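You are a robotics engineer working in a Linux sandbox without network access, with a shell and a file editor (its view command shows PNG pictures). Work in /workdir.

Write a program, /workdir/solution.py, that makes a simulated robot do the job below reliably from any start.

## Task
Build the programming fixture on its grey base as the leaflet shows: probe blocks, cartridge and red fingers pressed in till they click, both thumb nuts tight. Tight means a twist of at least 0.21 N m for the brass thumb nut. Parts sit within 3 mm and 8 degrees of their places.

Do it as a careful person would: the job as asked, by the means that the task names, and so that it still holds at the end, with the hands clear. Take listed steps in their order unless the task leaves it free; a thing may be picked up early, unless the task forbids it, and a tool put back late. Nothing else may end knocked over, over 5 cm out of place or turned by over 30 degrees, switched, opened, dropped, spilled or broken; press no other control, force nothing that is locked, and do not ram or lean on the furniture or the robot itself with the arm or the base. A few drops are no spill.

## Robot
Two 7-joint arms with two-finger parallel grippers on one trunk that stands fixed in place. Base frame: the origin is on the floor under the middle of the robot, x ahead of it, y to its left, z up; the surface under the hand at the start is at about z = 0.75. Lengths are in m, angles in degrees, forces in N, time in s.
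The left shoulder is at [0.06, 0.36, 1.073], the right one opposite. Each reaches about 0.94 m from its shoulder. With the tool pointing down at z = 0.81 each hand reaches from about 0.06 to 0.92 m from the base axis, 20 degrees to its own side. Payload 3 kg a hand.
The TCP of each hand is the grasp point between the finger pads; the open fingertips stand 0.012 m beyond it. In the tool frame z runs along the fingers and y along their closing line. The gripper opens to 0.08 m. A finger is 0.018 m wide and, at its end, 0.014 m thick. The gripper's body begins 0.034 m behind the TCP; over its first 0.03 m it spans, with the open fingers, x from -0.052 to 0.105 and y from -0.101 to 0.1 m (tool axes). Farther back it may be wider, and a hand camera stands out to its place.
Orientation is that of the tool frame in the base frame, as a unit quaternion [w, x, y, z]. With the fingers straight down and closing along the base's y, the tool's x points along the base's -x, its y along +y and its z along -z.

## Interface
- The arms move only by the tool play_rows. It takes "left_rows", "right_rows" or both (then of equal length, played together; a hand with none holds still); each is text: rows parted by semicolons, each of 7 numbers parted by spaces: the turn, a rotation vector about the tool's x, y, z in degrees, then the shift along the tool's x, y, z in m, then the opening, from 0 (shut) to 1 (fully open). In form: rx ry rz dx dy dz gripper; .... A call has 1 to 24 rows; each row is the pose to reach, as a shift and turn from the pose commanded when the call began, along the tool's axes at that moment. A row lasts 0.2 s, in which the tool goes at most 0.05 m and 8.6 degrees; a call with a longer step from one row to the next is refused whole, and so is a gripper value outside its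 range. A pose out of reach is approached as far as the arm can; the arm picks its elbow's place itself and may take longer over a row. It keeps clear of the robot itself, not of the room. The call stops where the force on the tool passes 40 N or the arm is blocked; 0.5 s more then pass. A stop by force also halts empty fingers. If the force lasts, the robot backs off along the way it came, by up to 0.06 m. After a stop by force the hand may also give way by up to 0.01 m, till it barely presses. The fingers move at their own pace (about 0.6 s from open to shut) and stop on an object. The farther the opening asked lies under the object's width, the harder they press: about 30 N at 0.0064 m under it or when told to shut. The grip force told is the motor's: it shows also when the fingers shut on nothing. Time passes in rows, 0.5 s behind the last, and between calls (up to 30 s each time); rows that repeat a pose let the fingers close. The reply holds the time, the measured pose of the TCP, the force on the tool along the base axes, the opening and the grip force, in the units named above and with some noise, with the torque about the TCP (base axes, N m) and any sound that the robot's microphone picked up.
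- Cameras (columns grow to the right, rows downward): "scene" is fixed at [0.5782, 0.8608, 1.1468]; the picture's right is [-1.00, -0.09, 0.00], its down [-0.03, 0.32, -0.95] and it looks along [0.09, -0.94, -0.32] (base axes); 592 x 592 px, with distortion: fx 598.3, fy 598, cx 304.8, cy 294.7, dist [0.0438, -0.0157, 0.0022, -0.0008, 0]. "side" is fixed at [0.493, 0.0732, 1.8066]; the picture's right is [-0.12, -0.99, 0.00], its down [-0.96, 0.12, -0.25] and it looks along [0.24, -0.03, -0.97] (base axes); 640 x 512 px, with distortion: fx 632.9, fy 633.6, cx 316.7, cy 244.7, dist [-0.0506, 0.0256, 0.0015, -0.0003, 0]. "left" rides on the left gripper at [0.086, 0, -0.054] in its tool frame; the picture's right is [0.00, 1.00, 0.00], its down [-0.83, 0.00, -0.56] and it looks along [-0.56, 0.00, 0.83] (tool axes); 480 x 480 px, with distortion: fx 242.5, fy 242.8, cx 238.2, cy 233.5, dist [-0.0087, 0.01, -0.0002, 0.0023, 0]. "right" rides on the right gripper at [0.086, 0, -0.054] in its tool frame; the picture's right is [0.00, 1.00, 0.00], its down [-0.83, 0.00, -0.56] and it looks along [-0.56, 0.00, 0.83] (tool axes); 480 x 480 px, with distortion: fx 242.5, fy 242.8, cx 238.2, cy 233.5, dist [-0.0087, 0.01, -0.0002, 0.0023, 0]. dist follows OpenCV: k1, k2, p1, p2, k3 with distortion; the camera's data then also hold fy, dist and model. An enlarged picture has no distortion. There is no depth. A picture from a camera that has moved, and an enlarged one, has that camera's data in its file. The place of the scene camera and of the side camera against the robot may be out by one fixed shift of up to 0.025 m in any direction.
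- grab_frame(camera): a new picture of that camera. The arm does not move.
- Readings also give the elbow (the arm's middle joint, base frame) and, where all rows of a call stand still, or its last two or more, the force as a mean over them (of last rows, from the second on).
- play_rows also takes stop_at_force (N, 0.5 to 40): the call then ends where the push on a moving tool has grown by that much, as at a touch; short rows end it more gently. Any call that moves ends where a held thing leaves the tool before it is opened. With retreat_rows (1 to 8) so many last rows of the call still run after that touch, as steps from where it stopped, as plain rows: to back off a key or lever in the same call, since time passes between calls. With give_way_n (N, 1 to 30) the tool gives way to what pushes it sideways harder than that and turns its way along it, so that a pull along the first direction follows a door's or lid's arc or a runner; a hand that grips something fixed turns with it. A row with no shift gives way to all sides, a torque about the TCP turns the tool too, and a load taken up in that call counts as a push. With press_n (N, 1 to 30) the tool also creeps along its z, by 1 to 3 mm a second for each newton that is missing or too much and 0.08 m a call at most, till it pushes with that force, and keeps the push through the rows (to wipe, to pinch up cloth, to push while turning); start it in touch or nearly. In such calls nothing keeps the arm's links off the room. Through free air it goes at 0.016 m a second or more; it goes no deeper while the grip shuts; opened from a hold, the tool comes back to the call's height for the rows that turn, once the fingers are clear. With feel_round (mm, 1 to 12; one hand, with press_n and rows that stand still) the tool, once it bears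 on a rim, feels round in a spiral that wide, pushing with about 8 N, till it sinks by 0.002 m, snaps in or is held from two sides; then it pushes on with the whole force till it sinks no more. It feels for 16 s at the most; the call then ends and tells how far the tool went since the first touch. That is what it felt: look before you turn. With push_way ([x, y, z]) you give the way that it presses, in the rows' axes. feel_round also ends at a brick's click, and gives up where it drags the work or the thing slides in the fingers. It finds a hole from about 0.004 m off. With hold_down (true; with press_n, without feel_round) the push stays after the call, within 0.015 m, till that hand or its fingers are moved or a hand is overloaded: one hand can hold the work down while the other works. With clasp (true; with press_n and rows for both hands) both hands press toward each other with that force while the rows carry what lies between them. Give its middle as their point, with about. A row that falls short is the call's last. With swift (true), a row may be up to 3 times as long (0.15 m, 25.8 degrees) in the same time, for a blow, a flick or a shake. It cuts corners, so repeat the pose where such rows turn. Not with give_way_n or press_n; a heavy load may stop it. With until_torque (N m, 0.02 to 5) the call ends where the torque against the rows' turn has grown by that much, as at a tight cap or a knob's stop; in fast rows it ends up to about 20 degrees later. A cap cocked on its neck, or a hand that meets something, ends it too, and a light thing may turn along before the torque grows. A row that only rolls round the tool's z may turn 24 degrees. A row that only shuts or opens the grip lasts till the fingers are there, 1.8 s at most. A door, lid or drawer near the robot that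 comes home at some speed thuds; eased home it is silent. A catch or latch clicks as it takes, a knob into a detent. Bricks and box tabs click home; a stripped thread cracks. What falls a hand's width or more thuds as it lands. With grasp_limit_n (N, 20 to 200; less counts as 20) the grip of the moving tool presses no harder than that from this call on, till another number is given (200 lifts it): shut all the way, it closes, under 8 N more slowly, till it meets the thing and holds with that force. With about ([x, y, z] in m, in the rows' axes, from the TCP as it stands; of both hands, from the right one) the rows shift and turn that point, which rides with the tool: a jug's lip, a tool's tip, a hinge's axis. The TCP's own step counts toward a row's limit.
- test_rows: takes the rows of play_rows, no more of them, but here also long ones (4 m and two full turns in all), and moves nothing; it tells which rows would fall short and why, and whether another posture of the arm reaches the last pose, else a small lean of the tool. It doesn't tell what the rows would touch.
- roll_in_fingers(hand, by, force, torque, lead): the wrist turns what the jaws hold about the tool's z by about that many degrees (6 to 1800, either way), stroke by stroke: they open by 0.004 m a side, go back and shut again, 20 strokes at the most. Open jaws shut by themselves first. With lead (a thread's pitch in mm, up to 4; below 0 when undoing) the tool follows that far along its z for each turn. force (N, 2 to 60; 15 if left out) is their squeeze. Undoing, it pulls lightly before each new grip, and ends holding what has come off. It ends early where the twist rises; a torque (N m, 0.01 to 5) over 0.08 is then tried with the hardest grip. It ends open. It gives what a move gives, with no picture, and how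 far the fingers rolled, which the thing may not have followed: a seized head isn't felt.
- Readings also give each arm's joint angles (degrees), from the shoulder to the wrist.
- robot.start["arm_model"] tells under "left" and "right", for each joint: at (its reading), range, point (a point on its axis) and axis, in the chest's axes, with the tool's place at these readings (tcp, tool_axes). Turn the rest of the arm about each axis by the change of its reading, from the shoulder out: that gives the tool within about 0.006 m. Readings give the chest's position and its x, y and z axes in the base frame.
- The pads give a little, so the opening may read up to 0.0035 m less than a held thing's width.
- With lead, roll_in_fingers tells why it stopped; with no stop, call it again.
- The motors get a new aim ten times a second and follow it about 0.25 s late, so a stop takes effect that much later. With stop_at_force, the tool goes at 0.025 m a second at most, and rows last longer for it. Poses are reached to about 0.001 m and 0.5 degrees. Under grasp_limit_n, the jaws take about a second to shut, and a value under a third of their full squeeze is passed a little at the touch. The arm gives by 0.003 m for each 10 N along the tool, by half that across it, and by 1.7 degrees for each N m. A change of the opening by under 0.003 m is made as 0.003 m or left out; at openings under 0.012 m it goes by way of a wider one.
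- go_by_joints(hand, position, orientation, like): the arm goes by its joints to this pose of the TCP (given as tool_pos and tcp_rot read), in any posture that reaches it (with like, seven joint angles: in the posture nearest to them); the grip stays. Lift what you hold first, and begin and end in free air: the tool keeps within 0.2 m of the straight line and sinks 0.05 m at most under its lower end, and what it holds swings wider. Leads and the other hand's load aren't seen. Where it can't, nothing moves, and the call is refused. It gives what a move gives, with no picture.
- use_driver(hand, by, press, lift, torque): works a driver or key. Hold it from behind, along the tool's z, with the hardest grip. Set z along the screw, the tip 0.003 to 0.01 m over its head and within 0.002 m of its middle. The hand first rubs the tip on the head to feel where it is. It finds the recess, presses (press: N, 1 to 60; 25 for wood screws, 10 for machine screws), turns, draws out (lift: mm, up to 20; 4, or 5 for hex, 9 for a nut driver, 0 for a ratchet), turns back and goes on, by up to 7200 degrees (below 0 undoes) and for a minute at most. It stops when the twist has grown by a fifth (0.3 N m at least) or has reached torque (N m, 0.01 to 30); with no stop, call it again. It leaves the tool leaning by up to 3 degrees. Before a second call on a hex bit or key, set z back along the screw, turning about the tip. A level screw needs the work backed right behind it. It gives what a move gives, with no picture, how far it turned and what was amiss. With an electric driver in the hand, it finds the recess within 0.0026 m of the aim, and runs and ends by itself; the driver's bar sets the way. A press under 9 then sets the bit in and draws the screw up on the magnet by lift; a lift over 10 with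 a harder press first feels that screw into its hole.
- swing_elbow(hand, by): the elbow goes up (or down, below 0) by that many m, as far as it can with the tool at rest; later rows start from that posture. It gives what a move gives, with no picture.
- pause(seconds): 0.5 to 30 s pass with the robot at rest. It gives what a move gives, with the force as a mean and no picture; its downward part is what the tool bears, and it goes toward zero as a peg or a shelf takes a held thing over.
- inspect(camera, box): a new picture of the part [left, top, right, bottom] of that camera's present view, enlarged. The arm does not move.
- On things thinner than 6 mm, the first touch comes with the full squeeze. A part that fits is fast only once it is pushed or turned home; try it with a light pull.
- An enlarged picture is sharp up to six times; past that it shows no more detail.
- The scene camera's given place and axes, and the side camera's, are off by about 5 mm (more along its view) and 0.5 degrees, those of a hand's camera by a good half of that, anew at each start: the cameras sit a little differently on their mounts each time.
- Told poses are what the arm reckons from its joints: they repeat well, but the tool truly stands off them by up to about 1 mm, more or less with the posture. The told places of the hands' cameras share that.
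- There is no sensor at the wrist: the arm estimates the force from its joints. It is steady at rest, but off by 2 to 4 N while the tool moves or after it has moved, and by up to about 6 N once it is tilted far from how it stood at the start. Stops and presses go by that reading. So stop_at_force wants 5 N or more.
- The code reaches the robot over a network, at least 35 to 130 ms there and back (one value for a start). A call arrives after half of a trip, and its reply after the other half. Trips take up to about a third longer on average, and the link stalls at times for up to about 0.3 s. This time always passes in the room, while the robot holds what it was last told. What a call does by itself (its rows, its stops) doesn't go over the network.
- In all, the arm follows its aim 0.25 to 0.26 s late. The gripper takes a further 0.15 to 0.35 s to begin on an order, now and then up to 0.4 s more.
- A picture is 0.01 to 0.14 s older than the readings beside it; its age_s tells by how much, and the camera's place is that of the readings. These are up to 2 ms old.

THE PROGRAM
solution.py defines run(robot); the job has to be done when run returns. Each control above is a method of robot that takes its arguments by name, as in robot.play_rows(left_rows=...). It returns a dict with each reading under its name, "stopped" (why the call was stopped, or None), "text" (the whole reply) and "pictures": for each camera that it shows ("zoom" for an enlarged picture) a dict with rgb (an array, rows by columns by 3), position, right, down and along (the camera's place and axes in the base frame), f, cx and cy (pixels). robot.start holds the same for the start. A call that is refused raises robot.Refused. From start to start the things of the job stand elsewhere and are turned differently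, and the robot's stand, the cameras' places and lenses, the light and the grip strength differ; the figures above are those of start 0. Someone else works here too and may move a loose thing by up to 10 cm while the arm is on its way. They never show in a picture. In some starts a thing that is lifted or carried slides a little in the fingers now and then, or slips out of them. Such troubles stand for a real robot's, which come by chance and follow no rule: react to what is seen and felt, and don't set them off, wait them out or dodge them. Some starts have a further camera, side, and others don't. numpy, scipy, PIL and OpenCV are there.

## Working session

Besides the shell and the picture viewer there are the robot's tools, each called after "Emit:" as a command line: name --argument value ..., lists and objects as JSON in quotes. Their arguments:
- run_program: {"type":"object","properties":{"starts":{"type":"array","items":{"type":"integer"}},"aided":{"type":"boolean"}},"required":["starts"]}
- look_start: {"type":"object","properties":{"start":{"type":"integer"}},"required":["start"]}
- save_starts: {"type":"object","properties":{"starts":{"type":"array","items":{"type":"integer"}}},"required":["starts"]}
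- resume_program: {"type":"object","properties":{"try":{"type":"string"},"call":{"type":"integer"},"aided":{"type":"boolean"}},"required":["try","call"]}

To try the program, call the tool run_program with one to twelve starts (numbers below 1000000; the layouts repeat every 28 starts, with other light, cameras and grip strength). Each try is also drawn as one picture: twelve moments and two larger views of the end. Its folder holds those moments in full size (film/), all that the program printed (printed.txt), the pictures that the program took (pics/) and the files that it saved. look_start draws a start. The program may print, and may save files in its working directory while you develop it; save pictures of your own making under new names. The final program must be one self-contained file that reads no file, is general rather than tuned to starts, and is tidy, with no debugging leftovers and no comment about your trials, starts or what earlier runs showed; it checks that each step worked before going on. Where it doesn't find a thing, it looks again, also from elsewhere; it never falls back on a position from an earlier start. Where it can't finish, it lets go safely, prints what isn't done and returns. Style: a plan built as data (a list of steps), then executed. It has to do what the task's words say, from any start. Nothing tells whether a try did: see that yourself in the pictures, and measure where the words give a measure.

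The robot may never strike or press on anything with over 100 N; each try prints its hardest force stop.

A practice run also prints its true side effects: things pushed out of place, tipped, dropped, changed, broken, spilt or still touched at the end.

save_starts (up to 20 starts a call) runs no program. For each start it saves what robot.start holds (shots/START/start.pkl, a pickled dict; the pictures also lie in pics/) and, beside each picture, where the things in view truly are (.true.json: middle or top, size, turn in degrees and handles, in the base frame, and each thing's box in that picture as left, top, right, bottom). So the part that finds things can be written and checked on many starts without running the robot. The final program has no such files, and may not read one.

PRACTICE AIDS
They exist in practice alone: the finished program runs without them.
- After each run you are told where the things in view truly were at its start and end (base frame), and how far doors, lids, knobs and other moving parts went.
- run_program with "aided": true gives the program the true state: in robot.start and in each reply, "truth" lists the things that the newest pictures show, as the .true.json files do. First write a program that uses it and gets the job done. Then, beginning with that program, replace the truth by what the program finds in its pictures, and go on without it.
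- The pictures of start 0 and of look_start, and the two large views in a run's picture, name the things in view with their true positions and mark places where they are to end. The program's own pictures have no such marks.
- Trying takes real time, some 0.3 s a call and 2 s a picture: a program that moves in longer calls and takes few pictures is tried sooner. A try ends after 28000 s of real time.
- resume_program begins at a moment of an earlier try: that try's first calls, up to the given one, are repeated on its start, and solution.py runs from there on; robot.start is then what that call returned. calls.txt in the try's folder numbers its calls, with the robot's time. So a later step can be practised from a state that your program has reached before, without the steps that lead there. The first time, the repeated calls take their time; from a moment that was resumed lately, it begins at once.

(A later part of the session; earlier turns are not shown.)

```bash
cd /workdir; cat src/c_view.py src/d_arm.py
```

```text
# ---------------------------------------------------------------- pictures

class View:
    """A hand camera's picture, with the camera's pose and the bodies that may hide things in it."""

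    def __init__(self, picture, camera, blockers=()):
        self.rgb = np.asarray(picture["rgb"], np.float32)
        self.camera, self.blockers = camera, list(blockers)
        self.focal = np.array([picture["f"], picture.get("fy", picture["f"])])
        self.centre = np.array([picture["cx"], picture["cy"]])
        self.distortion = np.array(picture.get("dist", np.zeros(5)), float)
        self.size = np.array(self.rgb.shape[1::-1])
        self.tones = cv2.GaussianBlur(np.sqrt(self.rgb + 12) * 16, (0, 0), 1.0)

    def project(self, points):
        local = apply(inverse(self.camera), points)
        x, y = np.moveaxis(local[..., :2] / local[..., 2:].clip(min=0.005), -1, 0).clip(-3, 3)
        k1, k2, p1, p2, k3 = self.distortion
        r2 = x * x + y * y
        gain = 1 + r2 * (k1 + r2 * (k2 + r2 * k3))
        return self.centre + self.focal * np.stack([x * gain + 2 * p1 * x * y + p2 * (r2 + 2 * x * x),
                                                    y * gain + 2 * p2 * x * y + p1 * (r2 + 2 * y * y)], -1)

    def rays(self, pixels):
        flat = cv2.undistortPoints(((np.reshape(pixels, (-1, 1, 2)) - self.centre) / self.focal),
                                   np.eye(3), self.distortion)[:, 0]
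        return np.c_[flat, np.ones(len(flat))] @ self.camera[:3, :3].T

    def on_plane(self, pixels, point, normal=UP):
        rays, eye = self.rays(pixels), self.camera[:3, 3]
        return eye + rays * ((point - eye) @ normal / (rays @ normal))[:, None]

    def scale(self, point):
        """Pixels for each metre at a point."""
        return self.focal[0] / max(apply(inverse(self.camera), point)[2], 0.02)

    def shows(self, points):
        pixels = self.project(points)
        shown = ((pixels > 4) & (pixels < self.size - 5)).all(axis=1)
        for frame, solids, grow in self.blockers:
            back = inverse(frame)
            eye, local = apply(back, self.camera[:3, 3]), apply(back, points)
            for solid in solids:
                shown &= ~solid.hides(eye, local, grow)
        return shown

    def edges(self, shape, frame):
        """Points (in the shape's frame) on its visible edges, and their normals in the picture."""
        eye = apply(inverse(frame), self.camera[:3, 3])
        loops = [(outline, None) for outline in shape.outlines
                 if eye[2] - outline[0, 2] > 0.1 * norm(eye - outline[0])]
        for solid in shape.solids:
            pixels = self.project(apply(frame, solid.corners)).astype(np.float32)
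            loops.append((solid.corners[cv2.convexHull(pixels, returnPoints=False)[:, 0]], solid))
        found = []
        for loop, owner in loops:
            pixels = self.project(apply(frame, loop))
            steps = np.roll(pixels, -1, axis=0) - pixels
            counts = np.diff(np.round(np.cumsum(np.r_[0, norm(steps)]) / 4)).astype(int)
            points, index = subdivide(loop, np.roll(loop, -1, axis=0), counts)
            normals = steps[index, ::-1] * [1, -1] / norm(steps[index])[:, None]
            seen = np.ones(len(points), bool)
            for solid in shape.solids:
                if solid is not owner:
                    seen &= ~solid.hides(eye, points, -0.05 * MM)
            found.append(np.c_[points, normals][seen])
        found = np.vstack(found)
        found = found[self.shows(apply(frame, found[:, :3]))]
        return found[:, :3], found[:, 3:]

    def nearest_edges(self, pixels, normals, reach):
        """How far along each normal the picture has an edge; NaN where it has none."""
        offsets = np.arange(-reach - 2, reach + 3)
        line = pixels[:, None] + offsets[None, :, None] * normals[:, None]
        sideways = (normals[:, ::-1] * [1, -1])[:, None]
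        profile = sum(sample(self.tones, line + shift * sideways) for shift in (-1.5, 0, 1.5)) / 3
        slope = norm(profile[:, 2:] - profile[:, :-2]) / 2
        before, here, after = slope[:, :-2], slope[:, 1:-1], slope[:, 2:]
        peaks = (here >= before) & (here > after) & (here > 1.6)
        merit = peaks * np.sqrt(here.clip(max=25)) * np.exp(-(offsets[2:-2] / reach) ** 2)
        best = np.arange(len(pixels)), merit.argmax(axis=1)
        bend = (2 * here - before - after)[best].clip(min=1e-6)
        return np.where(peaks.any(axis=1), best[1] - reach + (after - before)[best] / (2 * bend), np.nan)

    def grain(self, blur):
        """The direction of the edges at half size, as the cosine and sine of twice their angle."""
        small = cv2.pyrDown(self.tones)
        gx, gy = cv2.Sobel(small, -1, 1, 0) / 8, cv2.Sobel(small, -1, 0, 1) / 8
        xx, yy, xy = (gx * gx).sum(-1), (gy * gy).sum(-1), (gx * gy).sum(-1)
        return cv2.GaussianBlur(np.dstack([xx - yy, 2 * xy]) / (xx + yy + 25)[..., None], (0, 0), blur)


def sample(image, pixels):
    pixels = np.asarray(pixels, np.float32)
    return cv2.remap(image, pixels[..., 0], pixels[..., 1], cv2.INTER_LINEAR, borderMode=cv2.BORDER_REPLICATE)


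def match(view, shape, guesses, radius, normal=UP):
    """The guess that matches the picture best once it is slid, within a radius, over a plane."""
    reach = int(np.clip(radius * view.scale(apply(guesses[0], shape.middle)) / 2, 2, 110))
    grain = np.pad(view.grain(0.8), ((reach, reach), (reach, reach), (0, 0)))
    best, best_score = guesses[0], -1.0
    for guess in guesses:
        points, normals = view.edges(shape, guess)
        if len(points) < 12:
            continue
        every = len(points) // 150 + 1
        cells = np.round(view.project(apply(guess, points[::every])) / 2).astype(int)
        scores = np.zeros((2 * reach + 1, 2 * reach + 1), np.float32)
        for (u, v), (a, b) in zip(cells, normals[::every].astype(np.float32)):
            window = grain[v:v + 2 * reach + 1, u:u + 2 * reach + 1]
            scores += window[..., 0] * (a * a - b * b) + window[..., 1] * (2 * a * b)
        if scores.max() / len(cells) > best_score:
            best_score = scores.max() / len(cells)
            shift = 2 * (np.array(np.unravel_index(scores.argmax(), scores.shape))[::-1] - reach)
            anchor = apply(guess, points.mean(axis=0))
            best = pose(view.on_plane(view.project(anchor) + shift, anchor, normal)[0] - anchor) @ guess
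    return best


def fit(views, shape, guess, freedom, prior=None, pivot=None, reaches=(9, 6, 4, 3, 3)):
    """Fits a shape's edges to pictures. Returns its pose and the share of its edges that agree.

    The freedom tells how far (three turns in degrees, three shifts in mm) the pose may be from
    the prior one, about and along the axes of the pivot.
    """
    prior = guess if prior is None else prior
    pivot = pose(apply(prior, shape.middle)) if pivot is None else pivot
    rest = inverse(pivot) @ prior

    def posed(change):
        return pivot @ pose(change[3:] * MM, turn(*change[:3])) @ rest

    start = inverse(pivot) @ guess @ inverse(rest)
    change, share = np.r_[rotvec(start[:3, :3]), start[:3, 3] / MM], 0.0
    stiffness = np.diag(1 / np.square(freedom))
    for reach in reaches:
        frames = [posed(change + 0.01 * axis) for axis in np.eye(7, 6, -1)]
        slopes, gaps = [np.zeros((0, 6))], [np.zeros(0)]
        for view in views:
            points, normals = view.edges(shape, frames[0])
            if len(points):
                pixels = view.project(np.array([apply(frame, points) for frame in frames]))
                slopes.append(((pixels[1:] - pixels[0]) * normals).sum(axis=2).T / 0.01)
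                gaps.append(view.nearest_edges(pixels[0], normals, reach))
        slopes, gaps = np.vstack(slopes), np.concatenate(gaps)
        seen = np.isfinite(gaps)
        if seen.sum() < 12:
            return posed(change), 0.0
        slopes, gaps, step = slopes[seen], gaps[seen], np.zeros(6)
        for _ in range(6):
            weighted = slopes.T / (1 + ((gaps - slopes @ step) / (reach / 4)) ** 2) ** 2 / 4
            step = np.linalg.solve(weighted @ slopes + stiffness, weighted @ gaps - stiffness @ change)
        change, share = change + step, (abs(gaps - slopes @ step) < 1.5).sum() / len(seen)
    return posed(change), share


# ---------------------------------------------------------------- an arm

FULL_OPENING = 0.08
HAND = [
    Solid([(a * x, b * y, z) for x, y, z in ((19, 93, -34), (22, 101, -42), (30, 102, -100))
           for a in (-1, 1) for b in (-1, 1)]),
    box((-52, -26), (-18, 18), (-85, -43)),
    Solid([(x, y, z) for x, z in ((75, -60), (96, -45), (112, -68), (91, -83)) for y in (-15, 15)]),
    Solid([(x, y, z) for x, z in ((28, -86), (80, -64), (86, -76), (33, -98)) for y in (-8, 8)]),
    box((-48, 48), (-48, 48), (-210, -100)),
]
HAND_CORNERS = np.vstack([solid.corners for solid in HAND])


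@functools.cache
def fingers_at(opening):
    solids = []
    for side in (-1, 1):
        inner = side * opening / MM / 2
        solids.append(box((-9, 9), (inner, inner + side * 14), (-6, 12)))
        solids.append(Solid([(a * x, inner + side * y, z) for a in (-1, 1) for x, y, z in (
            (9, 8, -6), (9, 15, -6), (11, 27, -24), (11, 27, -34), (11, 12, -34))]))
    return solids


def camera_axes(picture):
    return Rotation.from_matrix(np.c_[picture["right"], picture["down"], picture["along"]]).as_matrix()


class Arm:
    def __init__(self, robot, side):
        self.robot, self.side = robot, side
        self.outward = 1 if side == "left" else -1
        start = robot.start
        chest = pose(start["chest position"], np.transpose(start["chest axes"]))
        self.shoulder = apply(chest, (0.06, 0.36 * self.outward, 0))
        self.mount = pose((0.0862, 0, -0.054), turn(y=-34.23) @ turn(z=90))
        self.correction = np.eye(4)    # from the camera's told pose to its true one
        self.base = None               # where this arm's own readings put the grey base
        self.load = self.held = None   # the thing in the fingers, and its pose in the tool frame
        self.read(start)
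        self.grip = min(self.opening / FULL_OPENING, 1.0)

    def read(self, reply):
        w, *vector = reply[f"{self.side}_tcp_rot"]
        self.tool = pose(reply[f"{self.side}_tool_pos"], Rotation.from_quat([*vector, w]).as_matrix())
        self.opening = reply[f"{self.side}_opening"]
        self.force = np.array(reply[f"{self.side}_force"])
        return reply

    def bearing(self, position):
        return np.degrees(np.arctan2(*(position - self.shoulder)[1::-1]))

    def split(self, tool):
        """A tool pose's swing from upright, and its yaw within the wrist's range."""
        axis = np.cross(-UP, tool[:3, 2])
        swing = axis * np.degrees(np.arctan2(norm(axis), -tool[2, 2])) / max(norm(axis), 1e-9)
        centre = self.bearing(tool[:3, 3]) - 40 * self.outward
        return swing, centre + wrap(yaw_of(turn(*swing).T @ tool[:3, :3]) - centre)

    def slack(self, tool):
        """How much farther the arm could stretch at a pose; below 0 where it cannot take it."""
        along = tool[:3, 2]
        span = tool[:3, 3] - 0.207 * along - self.shoulder
        across = span - (span @ along) * along
        twist = np.degrees(np.arctan2(-across @ tool[:3, 1], -across @ tool[:3, 0]))
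        if abs(wrap(twist + 40 * self.outward)) > 145:
            return -1.0
        return 0.7194 - np.hypot(norm(across) - 0.088, span @ along)

    def play(self, rows, **options):
        text = ";".join(" ".join(f"{value:.5f}" for value in (*rotvec(row[:3, :3]), *row[:3, 3], self.grip))
                        for row in rows)
        return self.read(self.robot.play_rows(**{f"{self.side}_rows": text}, **options))

    def glide(self, goal, stride=0.035, **options):
        """Goes straight to a pose. Returns why it stopped early, if it did."""
        origin = self.tool
        (swing0, yaw0), (swing1, yaw1) = self.split(origin), self.split(goal)
        start, end = np.r_[origin[:3, 3], swing0, yaw0], np.r_[goal[:3, 3], swing1, yaw1]
        count = int(max(norm(end[:3] - start[:3]) / stride, (abs(yaw1 - yaw0) + norm(swing1 - swing0)) / 8)) + 1
        path = [pose(way[:3], turn(*way[3:6]) @ tool_axes(way[6])) for way in np.linspace(start, end, count + 1)]
        for first in range(1, count + 1, 20):
            back = inverse(path[first - 1])
            stopped = self.play([back @ frame for frame in path[first:first + 20]], **options)["stopped"]
            if stopped:
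                return stopped
        return None

    def move(self, goal, stride=0.035, **options):
        stopped = self.glide(goal, stride, **options)
        if stopped:
            raise Trouble(f"the {self.side} arm stopped: {stopped}")

    def settle(self, goal, points=((0, 0, 0),), tolerance=0.3 * MM):
        """Nudges the tool, against the joints' friction, till points that ride with it are in place."""
        for attempt in range(10):
            errors = apply(goal, points) - apply(self.tool, points)
            twist = rotvec(goal[:3, :3] @ self.tool[:3, :3].T)
            if norm(errors * [1, 1, 0.5]).max() < tolerance * (1 + attempt / 8) and norm(twist) < 0.6:
                return
            gain = 0.9 if norm(errors).max() > 1.5 * MM else 0.55
            if len(points) == 1 and norm(twist) < 0.45:
                twist = np.zeros(3)
            about = pose(apply(self.tool, points).mean(axis=0))
            nudge = pose(gain * errors.mean(axis=0), turn(*gain * twist))
            self.move(about @ nudge @ inverse(about) @ self.tool)

    def set_opening(self, opening, **options):
        self.grip = min(opening / FULL_OPENING, 1.0)
        return self.play([np.eye(4)] * 3, **options)

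    def view(self, picture):
        self.tool[:3, :3] = camera_axes(picture) @ self.mount[:3, :3].T
        blockers = [(self.tool.copy(), fingers_at(self.opening) + HAND[:1], 0.4 * MM)]
        return View(picture, self.tool @ self.mount @ self.correction, blockers)

    def look(self):
        return self.view(self.robot.grab_frame(camera=self.side)["pictures"][self.side])

    def look_at(self, points, margin):
        """An enlarged view of the points, with a margin round them."""
        lens = View(self.robot.start["pictures"][self.side], self.tool @ self.mount @ self.correction)
        pixels = lens.project(np.reshape(points, (-1, 3))).clip(0, lens.size)
        low, high = pixels.min(axis=0), pixels.max(axis=0)
        half = (high - low).max() / 2 + margin * lens.scale(np.reshape(points, (-1, 3)).mean(axis=0))
        half = int(np.clip(half, 40, lens.size.min() / 2 - 4))
        u, v = ((low + high) / 2).clip(half, lens.size - half).astype(int).tolist()
        reply = self.robot.inspect(camera=self.side, box=[u - half, v - half, u + half, v + half])
        return self.view(reply["pictures"]["zoom"])
```

```bash
cd /workdir; cat src/e_scene.py src/f_grips.py dev/debug.py dev/build.py dev/show.py
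```

```text
# ---------------------------------------------------------------- what stands where

WORK_AREA = np.array([(0.46, -0.62), (0.98, 0.62)])
ON_PLANE = (0.01, 0.01, 10, 10, 10, 0.01)
NEAR_PLANE = (0.05, 0.05, 10, 5, 5, 0.6)


def in_work_area(points):
    return ((points[..., :2] > WORK_AREA[0]) & (points[..., :2] < WORK_AREA[1])).all(axis=-1)


def colour_mask(rgb, white, colour):
    hsv = cv2.cvtColor((rgb / white).astype(np.float32), cv2.COLOR_RGB2HSV)
    hsv[..., 0] = wrap(hsv[..., 0] - 120) + 120
    low, high = np.transpose(colour)
    return ((hsv >= low) & (hsv <= high)).all(axis=-1)


def silhouette(view, thing):
    mask = np.zeros(view.rgb.shape[:2], np.uint8)
    for solid in thing.kind.shape.solids:
        pixels = view.project(apply(thing.frame, solid.corners)).round().astype(np.int32)
        cv2.fillConvexPoly(mask, cv2.convexHull(pixels), 1)
    return mask > 0


def contact_pixels(view, height):
    """The 24 gold contacts in the order of CONTACTS, or None unless all of them show."""
    gold = ndimage.gaussian_filter(view.rgb[..., 0] - view.rgb[..., 2], 0.6)
    gold -= np.median(gold)
    labels, count = ndimage.label(gold > np.maximum(35, 0.55 * ndimage.maximum_filter(gold, 9)))
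    areas = np.bincount(labels.ravel())
    kept = [label for label in range(1, count + 1) if 8 < areas[label] < 500]
    if len(kept) < 24:
        return None
    pixels = np.array(ndimage.center_of_mass(gold.clip(min=0), ndimage.maximum_filter(labels, 3), kept))[:, ::-1]
    points = view.on_plane(pixels, height * UP)
    linked = np.linalg.matrix_power(norm(points[:, None] - points) < 5.5 * MM, 16)
    strips = [np.flatnonzero(row) for row in np.unique(linked, axis=0) if row.sum() == 8]
    if len(strips) != 3:
        return None
    strips.sort(key=lambda strip: norm(np.ptp(points[strip], axis=0)))
    along = points @ np.cross(points[strips[2]].mean(axis=0) - points[np.ravel(strips)].mean(axis=0), UP)
    order = [group[np.argsort(along[group])] for group in (np.ravel(strips[:2]), strips[2])]
    return pixels[np.concatenate(order)]


def solve_camera(sightings, table):
    """A camera's mounting error and the base's pose, from views of the contacts."""
    view, pixels = sightings[0]
    seen = view.on_plane(pixels, (table + CONTACTS[0, 2]) * UP)
    heading = np.degrees(np.arctan2(*(seen[15] - seen[0])[1::-1]))

    def unpack(values):
        return pose(values[:3] * MM, turn(*values[3:6])), pose(values[6:9] * MM, turn(z=values[9]))

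    def misses(values):
        correction, base = unpack(values)
        result = [values[:6] / (3, 3, 3, 0.3, 0.3, 0.3)]
        for view, pixels in sightings:
            local = apply(inverse(view.camera @ correction) @ base, CONTACTS)
            result.append((view.centre + view.focal * local[:, :2] / local[:, 2:] - pixels).ravel() / 2)
        return np.concatenate(result)

    solution = least_squares(misses, np.r_[np.zeros(6), seen[:16, :2].mean(axis=0) / MM, table / MM, heading])
    return *unpack(solution.x), 2 * solution.fun[6:].std()


class Scene:
    """The things found so far."""

    def __init__(self):
        self.table = 0.75
        self.things = []

    def all(self, kind):
        return [thing for thing in self.things if thing.kind is kind]

    def missing(self, kinds=KINDS):
        return [kind for kind in kinds if len(self.all(kind)) < kind.count]

    def forget(self, thing):
        self.things = [other for other in self.things if other is not thing]

    def cloud(self, without=None):
        return np.vstack([np.zeros((0, 3))] + [apply(thing.frame, thing.kind.shape.cloud)
                                               for thing in self.things if thing is not without])

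    def look_at(self, arm, thing, margin, points=None):
        """An enlarged view of a thing that knows what else is in the way."""
        view = arm.look_at(apply(thing.frame, thing.kind.shape.corners) if points is None else points, margin)
        if arm.load:
            arm.load.frame = arm.tool @ arm.held
        view.blockers += [(other.frame, other.kind.shape.solids, (0.5 if other is arm.load else -0.7) * MM)
                          for other in self.things if other is not thing
                          and norm(other.middle - thing.middle) < 0.06 + other.kind.shape.size.max() / 2
                          + thing.kind.shape.size.max() / 2]
        return view

    def floor_under(self, kind, point):
        """The height at which a thing of this kind would stand at a point."""
        if kind.widths:
            for thing in self.all(RACK) + self.all(BASE) + self.all(TRAY):
                top = thing.kind.shape.solids[0].corners.max(axis=0)
                if (abs(apply(inverse(thing.frame), point)[:2]) < top[:2]).all():
                    on_rails = thing.kind is TRAY and kind in (PLATE, BAR)
                    return self.table + (TRAY.shape.size[2] if on_rails else top[2])
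        return self.table

    def white(self, view):
        """The table's colour in a wide view."""
        pixels = np.mgrid[0:view.size[0]:8, 0:int(0.6 * view.size[1]):8].reshape(2, -1).T
        pixels = pixels[in_work_area(view.on_plane(pixels.astype(float), self.table * UP))]
        colours = view.rgb[pixels[:, 1], pixels[:, 0]]
        return np.median(colours[colours.min(axis=1) >= np.median(colours.min(axis=1))], axis=0)

    def spots(self, view, white, kind):
        """Places in a wide view where a thing of this kind may be, the likeliest first."""
        if kind.colour:
            mask = colour_mask(view.rgb, white, kind.colour)
            if not kind.widths:
                mask = ndimage.binary_fill_holes(ndimage.binary_opening(mask, iterations=kind is BASE and 3 or 1))
        else:
            blue = colour_mask(view.rgb, white, BLUE)
            mask = ndimage.binary_closing(blue, iterations=10) & ~blue
        for thing in self.things:
            if thing.kind.widths or not kind.widths:
                mask &= ~ndimage.binary_dilation(silhouette(view, thing), iterations=2)
        groups = ndimage.binary_closing(mask, iterations=25) | mask if kind is TRAY else mask
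        labels, count = ndimage.label(groups)
        found = []
        for label in np.flatnonzero(np.bincount(labels.ravel())[1:] >= 8) + 1:
            pixels = np.argwhere(labels == label)[:, ::-1].astype(float)
            lift = kind.shape.solids[0].corners[:, 2].mean() - kind.shank * MM
            point = view.on_plane(pixels.mean(axis=0), (self.table + 0.03 + lift) * UP)[0]
            point = view.on_plane(pixels, (self.floor_under(kind, point) + lift) * UP)
            point = np.r_[cv2.minAreaRect(point[:, :2].astype(np.float32))[0], point[0, 2]]
            corners = point + kind.shape.solids[0].corners - kind.shape.solids[0].corners.mean(axis=0)
            ratio = len(pixels) / cv2.contourArea(cv2.convexHull(view.project(corners).astype(np.float32)))
            if 0.25 < ratio < 2.2 and in_work_area(point) and view.shows(point[None])[0]:
                found.append((abs(np.log(ratio)), point - (lift + kind.shank * MM) * UP))
        places = [point for _, point in sorted(found, key=lambda entry: entry[0])][:kind.count + 3]
        if kind is PIN:
            holes = [apply(rack.frame, MM * np.array((x, 0, 30 - kind.shank)))
                     for rack in self.all(RACK) for x in RACK_HOLES]
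            places = [hole for hole in holes if view.shows(hole[None])[0]]
        return places

    def taken(self, kind, point):
        return kind.widths and any(thing.kind.widths and thing.kind.shape.size.max() < 0.1
                                   and norm((thing.middle - point)[:2]) < 0.012 for thing in self.things)

    def survey(self, arm, kinds=KINDS):
        """Looks for the things that are still missing, from where the arm is."""
        wide = arm.look()
        white = self.white(wide)
        for kind in self.missing(kinds):
            for point in self.spots(wide, white, kind):
                if not self.missing([kind]) or self.taken(kind, point):
                    continue
                thing = Thing(kind, pose(point, turn(z=-90)))
                size = kind.shape.size.max()
                view = self.look_at(arm, thing, 0.01 + size / 8)
                yaws = np.arange(0, max(kind.period, 1), 2 if size > 0.1 else 6) - 90 - kind.period / 2
                guess = match(view, kind.shape, [pose(point, turn(z=yaw)) for yaw in yaws], 0.008 + size / 10)
                thing.frame, share = fit([view], kind.shape, guess, ON_PLANE, reaches=(9, 6, 4, 3))
                if share > 0.5:
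                    self.things.append(thing)

    def measure(self, arm, thing, radius, earlier=()):
        """Measures a thing anew from close by. Returns the views used, or None if it isn't there."""
        view = self.look_at(arm, thing, radius + 2 * MM)
        shape = thing.kind.shape
        frame, share = fit([view], shape, match(view, shape, [thing.frame], radius), ON_PLANE)
        if share < 0.4:
            return None
        if earlier and norm(frame[:3, 3] - thing.frame[:3, 3]) < 3 * MM:
            frame, share = fit([*earlier, view], shape, frame, NEAR_PLANE, reaches=(14, 9, 6, 4, 3))
        thing.frame = frame
        return [*earlier, view]


# ---------------------------------------------------------------- choosing grips

SPARE = 7 * MM    # how much wider than a part the fingers open


@dataclass
class Transfer:
    """One arm's way to take a thing and set it down elsewhere."""
    cost: float
    arm: Arm
    grasp: np.ndarray    # the tool's pose in the thing's frame
    width: float
    goal: np.ndarray     # the thing's pose at the end


def clearance(tool, opening, cloud, table):
    """The least distance from the hand to the points, the table and the leaflet behind the work."""
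    fingertips = apply(tool, fingers_at(opening)[0].corners)[:, 2].min()
    local = apply(inverse(tool), cloud)
    beside = local[(cloud[:, 2] > fingertips - 0.8 * MM) & (norm(local) < 0.07)]
    corners = apply(tool, HAND_CORNERS)
    above = local[cloud[:, 2] > corners[:, 2].min() - 0.012]
    behind = max(tool[0, 3] + 0.04, 0.85) - (corners[:, 0] - 0.6 * (corners[:, 2] - table)).max()
    gaps = [solid.distance(beside) + 2 * MM for solid in fingers_at(opening)]
    gaps += [solid.distance(above) for solid in HAND]
    return np.concatenate([*gaps, [behind, corners[:, 2].min() - table]]).min()


def pose_cost(arm, tool, width, cloud, table):
    """How awkward a tool pose is; infinite where it is out of reach or hits something."""
    slack = arm.slack(tool)
    if slack < 6 * MM:
        return np.inf
    gap = clearance(tool, width + SPARE, cloud, table)
    if gap < 3 * MM:
        return np.inf
    twist = arm.split(tool)[1] - arm.bearing(tool[:3, 3])
    return (max(25 - slack / MM, 0) / 9) ** 2 + (max(10 - gap / MM, 0) / 3) ** 2 + (twist / 90) ** 2


def grasp_pose(kind, yaw, lean, offset):
    """The tool's pose in an upright part's frame, with the pads' lower halves on its axis."""
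    axes = tool_axes(yaw, lean)
    position = offset * MM * np.array([1.0, 0, 0]) - 7 * MM * axes[:, 2]
    position[2] = MM * (kind.fingertips - 12 * axes[2, 2] + 8 * abs(axes[2, 0]))
    return pose(position, axes)


def best_transfer(arm, kind, start, goal, cloud, table, upright=False, height=0.0):
    """The least awkward transfer between two poses, let go at a height over the second."""
    clouds = [cloud[norm(cloud[:, :2] - frame[:2, 3]) < 0.14 + max(kind.offsets) * MM] for frame in (start, goal)]
    best = Transfer(np.inf, arm, None, 0.0, goal)
    if kind.period:
        sides = [([yaw + 90 * index], width * MM) for index, width in enumerate(kind.widths) for yaw in (0, 180)]
    else:
        sides = [(range(0, 360, 10), kind.widths[0] * MM)]
    for lean in [0] if upright else sorted(range(-32, 33, 4), key=abs):
        for (yaws, width), offset in itertools.product(sides, kind.offsets):
            cost = (lean / 16) ** 2 + (offset / 40) ** 2
            if cost > best.cost:
                continue
            grasps = [grasp_pose(kind, yaw, lean, offset) for yaw in yaws]
            taking = [pose_cost(arm, start @ grasp, width, clouds[0], table) for grasp in grasps]
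            if cost + min(taking) > best.cost:
                continue
            setting = [pose_cost(arm, raised(goal @ grasp, height), width, clouds[1], table) for grasp in grasps]
            cost += min(taking) + min(setting)
            if cost < best.cost:
                grasp = grasps[np.argmin(taking)]
                best = Transfer(cost, arm, grasp, width, goal @ grasps[np.argmin(setting)] @ inverse(grasp))
    return best




# ======== debug hooks (development only)
import pickle as _pk, time as _time, traceback as _tb, sys as _sys, io as _io
np.set_printoptions(precision=2, suppress=True, linewidth=170)
_LOG = []; _FITS = []; _S = dict(n=0, truth=None, clock=0, job=None); _STATES = {}
_print = print
def print(*a, **k):
    b = _io.StringIO(); _print(*a, file=b); _LOG.append(f"[{_S['n']}] " + b.getvalue().rstrip())
    if not b.getvalue().startswith(' '): _print(f"[{_S['n']}]", *a)
def _log(*a): print(' ', *a)
def _pp(T): return f"{T[:3,3]*1e3} r{rotvec(T[:3,:3])}"
class _Robot:
    def __init__(s, r): s.r = r; s.start = r.start; s.Refused = r.Refused
    def __getattr__(s, name):
        def call(**kw):
            _S['n'] += 1
            rep = getattr(s.r, name)(**kw)
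            if rep.get('truth'): _S['truth'] = rep['truth']
            if 'clock' in rep:
                _S['clock'] = rep['clock']
                side = kw.get('hand') or ('left' if 'left_rows' in kw else 'right' if 'right_rows' in kw else None)
                if side:
                    extra = [l for l in rep['text'].split('\n') if not l.startswith(('left_', 'right_', 'chest', 'clock')) and 'joints allow' not in l]
                    opts = {k: (np.round(v, 2).tolist() if isinstance(v, list) else v) for k, v in kw.items() if not k.endswith('_rows')}
                    _log('  call', name[:4], side[0], len(kw.get(side + '_rows', '').split(';')), opts or '', 't', rep['clock'], np.array(rep[side + '_tool_pos']) * 1e3, 'F', rep[side + '_force'], 'Tz', rep[side + '_ft_torque'][2], 'o', rep[side + '_opening'], rep[side + '_grasp_force'], 'j4', rep[side + '_joint angles'][3], 'j7', rep[side + '_joint angles'][6], rep['stopped'] or '', extra or '')
            return rep
        return call
_fit = fit
def fit(views, shape, guess, freedom, prior=None, pivot=None, **kw):
    T, q = _fit(views, shape, guess, freedom, prior, pivot, **kw)
    name = next((k.name for k in KINDS if k.shape is shape), '?'); who = _sys._getframe(1).f_code.co_name
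    ref = guess if prior is None else prior; ax = np.eye(3) if pivot is None else pivot[:3, :3]
    m = apply(T, shape.middle); tr = ''
    th = _S['truth']; th = th.get('things') if isinstance(th, dict) else th
    c = [t for t in th or [] if name in t['name'] or name == 'red finger' and 'red' in t['name']]
    if c:
        t = min(c, key=lambda t: norm(m - t['centre'])); tr = f"true-err {(m - t['centre'])*1e3} tilt {t['tilt']}"
    _log(f' fit#{len(_FITS)}', who, name, len(views), f'q={q:.2f}', m * 1e3, f'yaw {yaw_of(T):.2f} tilt {tilt_of(T):.1f}', 'd', ax.T @ (m - apply(ref, shape.middle)) * 1e3, ax.T @ rotvec(T[:3, :3] @ ref[:3, :3].T), tr)
    v = views[-1]; p, n = v.edges(shape, T)
    _FITS.append(dict(call=v.call, calls=[w.call for w in views], who=who, name=name, q=q, T=T, guess=guess, prior=prior, pivot=None if pivot is None else pivot.copy(), freedom=freedom, px=v.project(apply(T, p)).astype(np.float32), truth=c))
    return T, q
_VIEWS = {}
_view = Arm.view
def _v(self, picture):
    v = _view(self, picture); v.call = _S['n']
    _VIEWS[v.call] = dict(camera=v.camera, tool=self.tool.copy(), opening=self.opening, side=self.side, things=[(t.kind.name, t.frame) for t in _S['job'].scene.things], truth=_S['truth'])
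    return v
Arm.view = _v
_solve = solve_camera
def solve_camera(s, t):
    r = _solve(s, t); _log('calib', len(s), _pp(r[0]), _pp(r[1]), round(r[2], 2)); return r
def _wrap(name, after=None):
    f = getattr(Job, name)
    def g(self, *a, **k):
        _S['job'] = self
        if name == 'carry_out':
            _log('=== step', PLAN.index(a[0]), a[0].kind.name, 'clock', _S['clock'], 'real', round(_time.time() - _T0))
            _STATES[PLAN.index(a[0])] = dict(call=_S['n'], table=self.scene.table, busy=self.busy.side, things=[(KINDS.index(t.kind), t.frame.tolist(), PLAN.index(t.step) if t.step else None) for t in self.scene.things], arms={s: (x.correction.tolist(), x.base.tolist()) for s, x in self.arms.items()})
        r = f(self, *a, **k)
        if after: after(self, r)
        return r
    setattr(Job, name, g)
def _routed(self, r):
    for t in r[1]:
        e = t.goal @ t.grasp
        _log('route', r[0].middle * 1e3, t.arm.side, f'cost {t.cost:.1f} width {t.width} lean {np.degrees(np.arcsin(-e[2,0])):.0f} yaw {yaw_of(r[0].frame@t.grasp):.0f} -> {yaw_of(e):.0f} slack {t.arm.slack(e)*1e3:.0f} at', t.grasp[:3, 3] * 1e3)
_wrap('route', _routed); _wrap('carry_out'); _wrap('prepare', lambda s, r: _log('missing', [k.name for k in s.scene.missing()]))
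_T0 = _time.time(); _run = run
_RESUME = None
def run(robot):
    robot = _Robot(robot)
    if _RESUME:
        k, st = _RESUME; _S['n'] = st['call']
        robot.start = dict(robot.pause(seconds=0.5)); robot.start['pictures'] = {s: robot.grab_frame(camera=s)['pictures'][s] for s in ('left', 'right')}
        def prep(self):
            _S['job'] = self; self.scene.table = st['table']; self.busy = self.arms[st['busy']]
            self.scene.things = [Thing(KINDS[a], np.array(b), None if c is None else PLAN[c]) for a, b, c in st['things']]
            for s, (c, b) in st['arms'].items(): self.arms[s].correction = np.array(c); self.arms[s].base = np.array(b)
        Job.prepare = prep; co = Job.carry_out
        Job.carry_out = lambda self, step: co(self, step) if k[0] <= PLAN.index(step) <= k[1] else None
    try: _run(robot)
    except Exception: print('CRASH', _tb.format_exc()[-900:])
    finally:
        _print('real', round(_time.time() - _T0))
        open('log.txt', 'w').write('\n'.join(_LOG) + '\n'); _pk.dump(dict(fits=_FITS, views=_VIEWS, states=_STATES), open('log.pkl', 'wb'))
import sys,glob,pickle
s=''.join(open(f).read() for f in sorted(glob.glob('/workdir/src/*.py')))
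open('/workdir/dev/core.py','w').write(s)
if len(sys.argv)>1:
    d=open('/workdir/dev/debug.py').read()
    if len(sys.argv)>3:
        st=pickle.load(open(f'/workdir/runs/{sys.argv[2]}/log.pkl','rb'))['states'][int(sys.argv[3])]
        d=d.replace('_RESUME = None',f"_RESUME = (({sys.argv[3]},{sys.argv[4] if len(sys.argv)>4 else 99}), {st!r})");print('resume at call',st['call'])
    s+=d
    if sys.argv[1].endswith('.py'): s+=open(sys.argv[1]).read()
open('/workdir/solution.py','w').write(s);compile(s,'s','exec')
"""show.py RUN SIZE item...  (item: fit number, or cN for the picture of call N)"""
import sys,pickle,glob; sys.path.insert(0,'/workdir/dev')
from montage import montage
from PIL import Image
import numpy as np
run='/workdir/runs/'+sys.argv[1];F=pickle.load(open(run+'/log.pkl','rb'))['fits'];ims=[];lab=[];S=int(sys.argv[2])
for a in sys.argv[3:]:
    f=None if a[0]=='c' else F[int(a)];c=int(a[1:]) if f is None else f['call']
    im=np.array(Image.open(glob.glob(f'{run}/pics/{c:03d}_*.png')[0]).convert('RGB'))
    if f:
        for u in f['px']: im[int(round(u[1])):int(round(u[1]))+(2 if S<400 else 1),int(round(u[0])):int(round(u[0]))+(2 if S<400 else 1)]=(255,0,255)
    ims.append(Image.fromarray(im));lab.append(a if f is None else f"{a} c{c} {f['who']} {f['name']} {f['q']:.2f}")
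montage(ims,'/workdir/dev/m.png',min(len(ims),1600//S),(S,S),lab)
```

```bash
cd /workdir; ls runs/010_start0 | head -30; wc runs/010_start0/log.txt; head -c 3000 runs/010_start0/log.txt
```

```text
calls.txt
film
film.png
log.pkl
log.txt
pics
printed.txt
solution.py
   824  20823 108558 runs/010_start0/log.txt
[1]     call play r 9  t 2.4 [ 439.5 -459.6 1002.8] F [1.0, 1.0, -1.2] Tz -0.05 o 0.0799 0.0 j4 152.5 j7 -10.9
[2]     call play l 7  t 4.3 [ 438.9  459.8 1002.6] F [-0.7, -0.7, -0.2] Tz 0.12 o 0.0799 0.0 j4 152.5 j7 -11.2
[3]     call play r 11  t 7.1 [ 680.3 -160.3  998.3] F [1.0, -0.8, -1.7] Tz 0.0 o 0.0799 0.1 j4 94.3 j7 18.6
[5]    fit#0 survey grey base 1 q=0.93 [768.07  40.98 799.15] yaw -89.88 tilt 0.0 d [0.45 0.54 0.  ] [-0.   -0.    0.12]
[6]     call play r 8  t 9.6 [732.4  21.1 903.8] F [0.7, -0.6, -2.2] Tz -0.18 o 0.0799 0.0 j4 86.2 j7 69.8
[9]     call play r 7  t 12.7 [750.7  22.4 903.7] F [-0.1, 0.0, -1.6] Tz -0.16 o 0.0799 0.0 j4 80.3 j7 24.4
[12]     call play r 7  t 15.8 [749.4  21.2 903.6] F [0.1, -0.7, -1.6] Tz -0.13 o 0.0799 0.1 j4 80.7 j7 -20.4
[15]     call play r 7  t 18.8 [749.5  18.3 903.4] F [1.6, 0.3, -2.1] Tz -0.07 o 0.0799 0.1 j4 80.6 j7 -65.5
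[18]     call play r 7  t 21.9 [752.1  17.2 903.6] F [2.1, -0.3, -2.1] Tz 0.0 o 0.0799 0.0 j4 79.2 j7 -112.0
[21]     call play r 11  t 25.8 [747.6  14.7 974.6] F [0.4, -0.3, -2.4] Tz -0.19 o 0.0799 0.0 j4 76.2 j7 -41.0
[24]     call play r 9  t 29.2 [705.1  -7.9 922.8] F [2.5, -0.3, -2.4] Tz 0.03 o 0.0799 0.1 j4 107.2 j7 10.7
[27]     call play r 3  t 31.5 [762.9  27.8 887.6] F [0.6, -0.8, -1.7] Tz -0.04 o 0.0799 0.1 j4 67.5 j7 5.6
[29]   calib 8 [-1.57  2.46  1.69] r[0.   0.22 0.09] [770.76  40.13 750.78] r[  0.    0.  -89.9] 0.41
[30]     call play r 18  t 36.8 [ 440.6 -459.9 1006.1] F [-0.7, 0.1, -3.4] Tz -0.14 o 0.0799 0.0 j4 151.8 j7 -14.4
[31]     call play l 15  t 40.4 [736.1  57.5 903.4] F [1.2, 1.4, 0.7] Tz -0.23 o 0.0799 0.1 j4 95.9 j7 71.0
[34]     call play l 7  t 43.5 [746.1  53.3 905.2] F [0.6, 2.1, 0.5] Tz -0.19 o 0.0799 0.1 j4 92.7 j7 27.0
[37]     call play l 7  t 46.6 [744.4  57.5 904.3] F [1.0, 1.3, -0.7] Tz -0.14 o 0.0799 0.1 j4 92.9 j7 -17.3
[40]     call play l 7  t 49.7 [745.8  59.8 905.2] F [2.6, 1.3, -0.9] Tz -0.1 o 0.0799 0.0 j4 92.3 j7 -62.1
[43]     call play l 7  t 52.7 [749.7  60.8 903.9] F [0.5, 1.9, -0.2] Tz -0.16 o 0.0799 0.0 j4 90.4 j7 -108.0
[46]     call play l 11  t 56.6 [745.5  61.7 974.6] F [0.8, 1.0, -0.3] Tz -0.17 o 0.0799 0.1 j4 87.8 j7 -38.3
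[49]     call play l 9  t 60.1 [700.4  84.  924.6] F [1.9, 1.4, 0.5] Tz -0.15 o 0.0799 0.0 j4 115.8 j7 15.6
[52]     call play l 3  t 62.4 [758.2  52.5 888.1] F [0.7, 0.7, 0.5] Tz 0.05 o 0.0799 0.0 j4 82.8 j7 8.0
[54]   calib 8 [1.1  2.37 5.42] r[-0.25 -0.25 -0.17] [769.97  40.23 751.04] r[ -0.    -0.   -90.21] 0.53
[55]     call play l 16  t 68.0 [ 441.1  459.7 1004.5] F [-1.2, 0.8, 1.4] Tz 0.07 o 0.0799 0.2 j4 151.9 j7 -16.7
[56]     call play r 11  t 70.9 [ 680.  -159.3  998.1] F [0.0, -1.0, -2.6] Tz -0.17 o 0.0799 0.0 j4 94.8 j7 21.1
[58]    fit#1 survey blue tray 1 q=0.34 [ 843.45 -295.89  759.04] yaw 170.43 tilt 0.0 d [-2.96 -1.2  -0.  ] [-0.    0.    0.43]
[59]    fit#2 survey blue rack 1 q=0.93 [ 821.43 -269.98  766.04] yaw -99.63 tilt 0.0 d [-0.44 -0.57 -0.  ] [0.   0.   0.37]
[60]    fi
```

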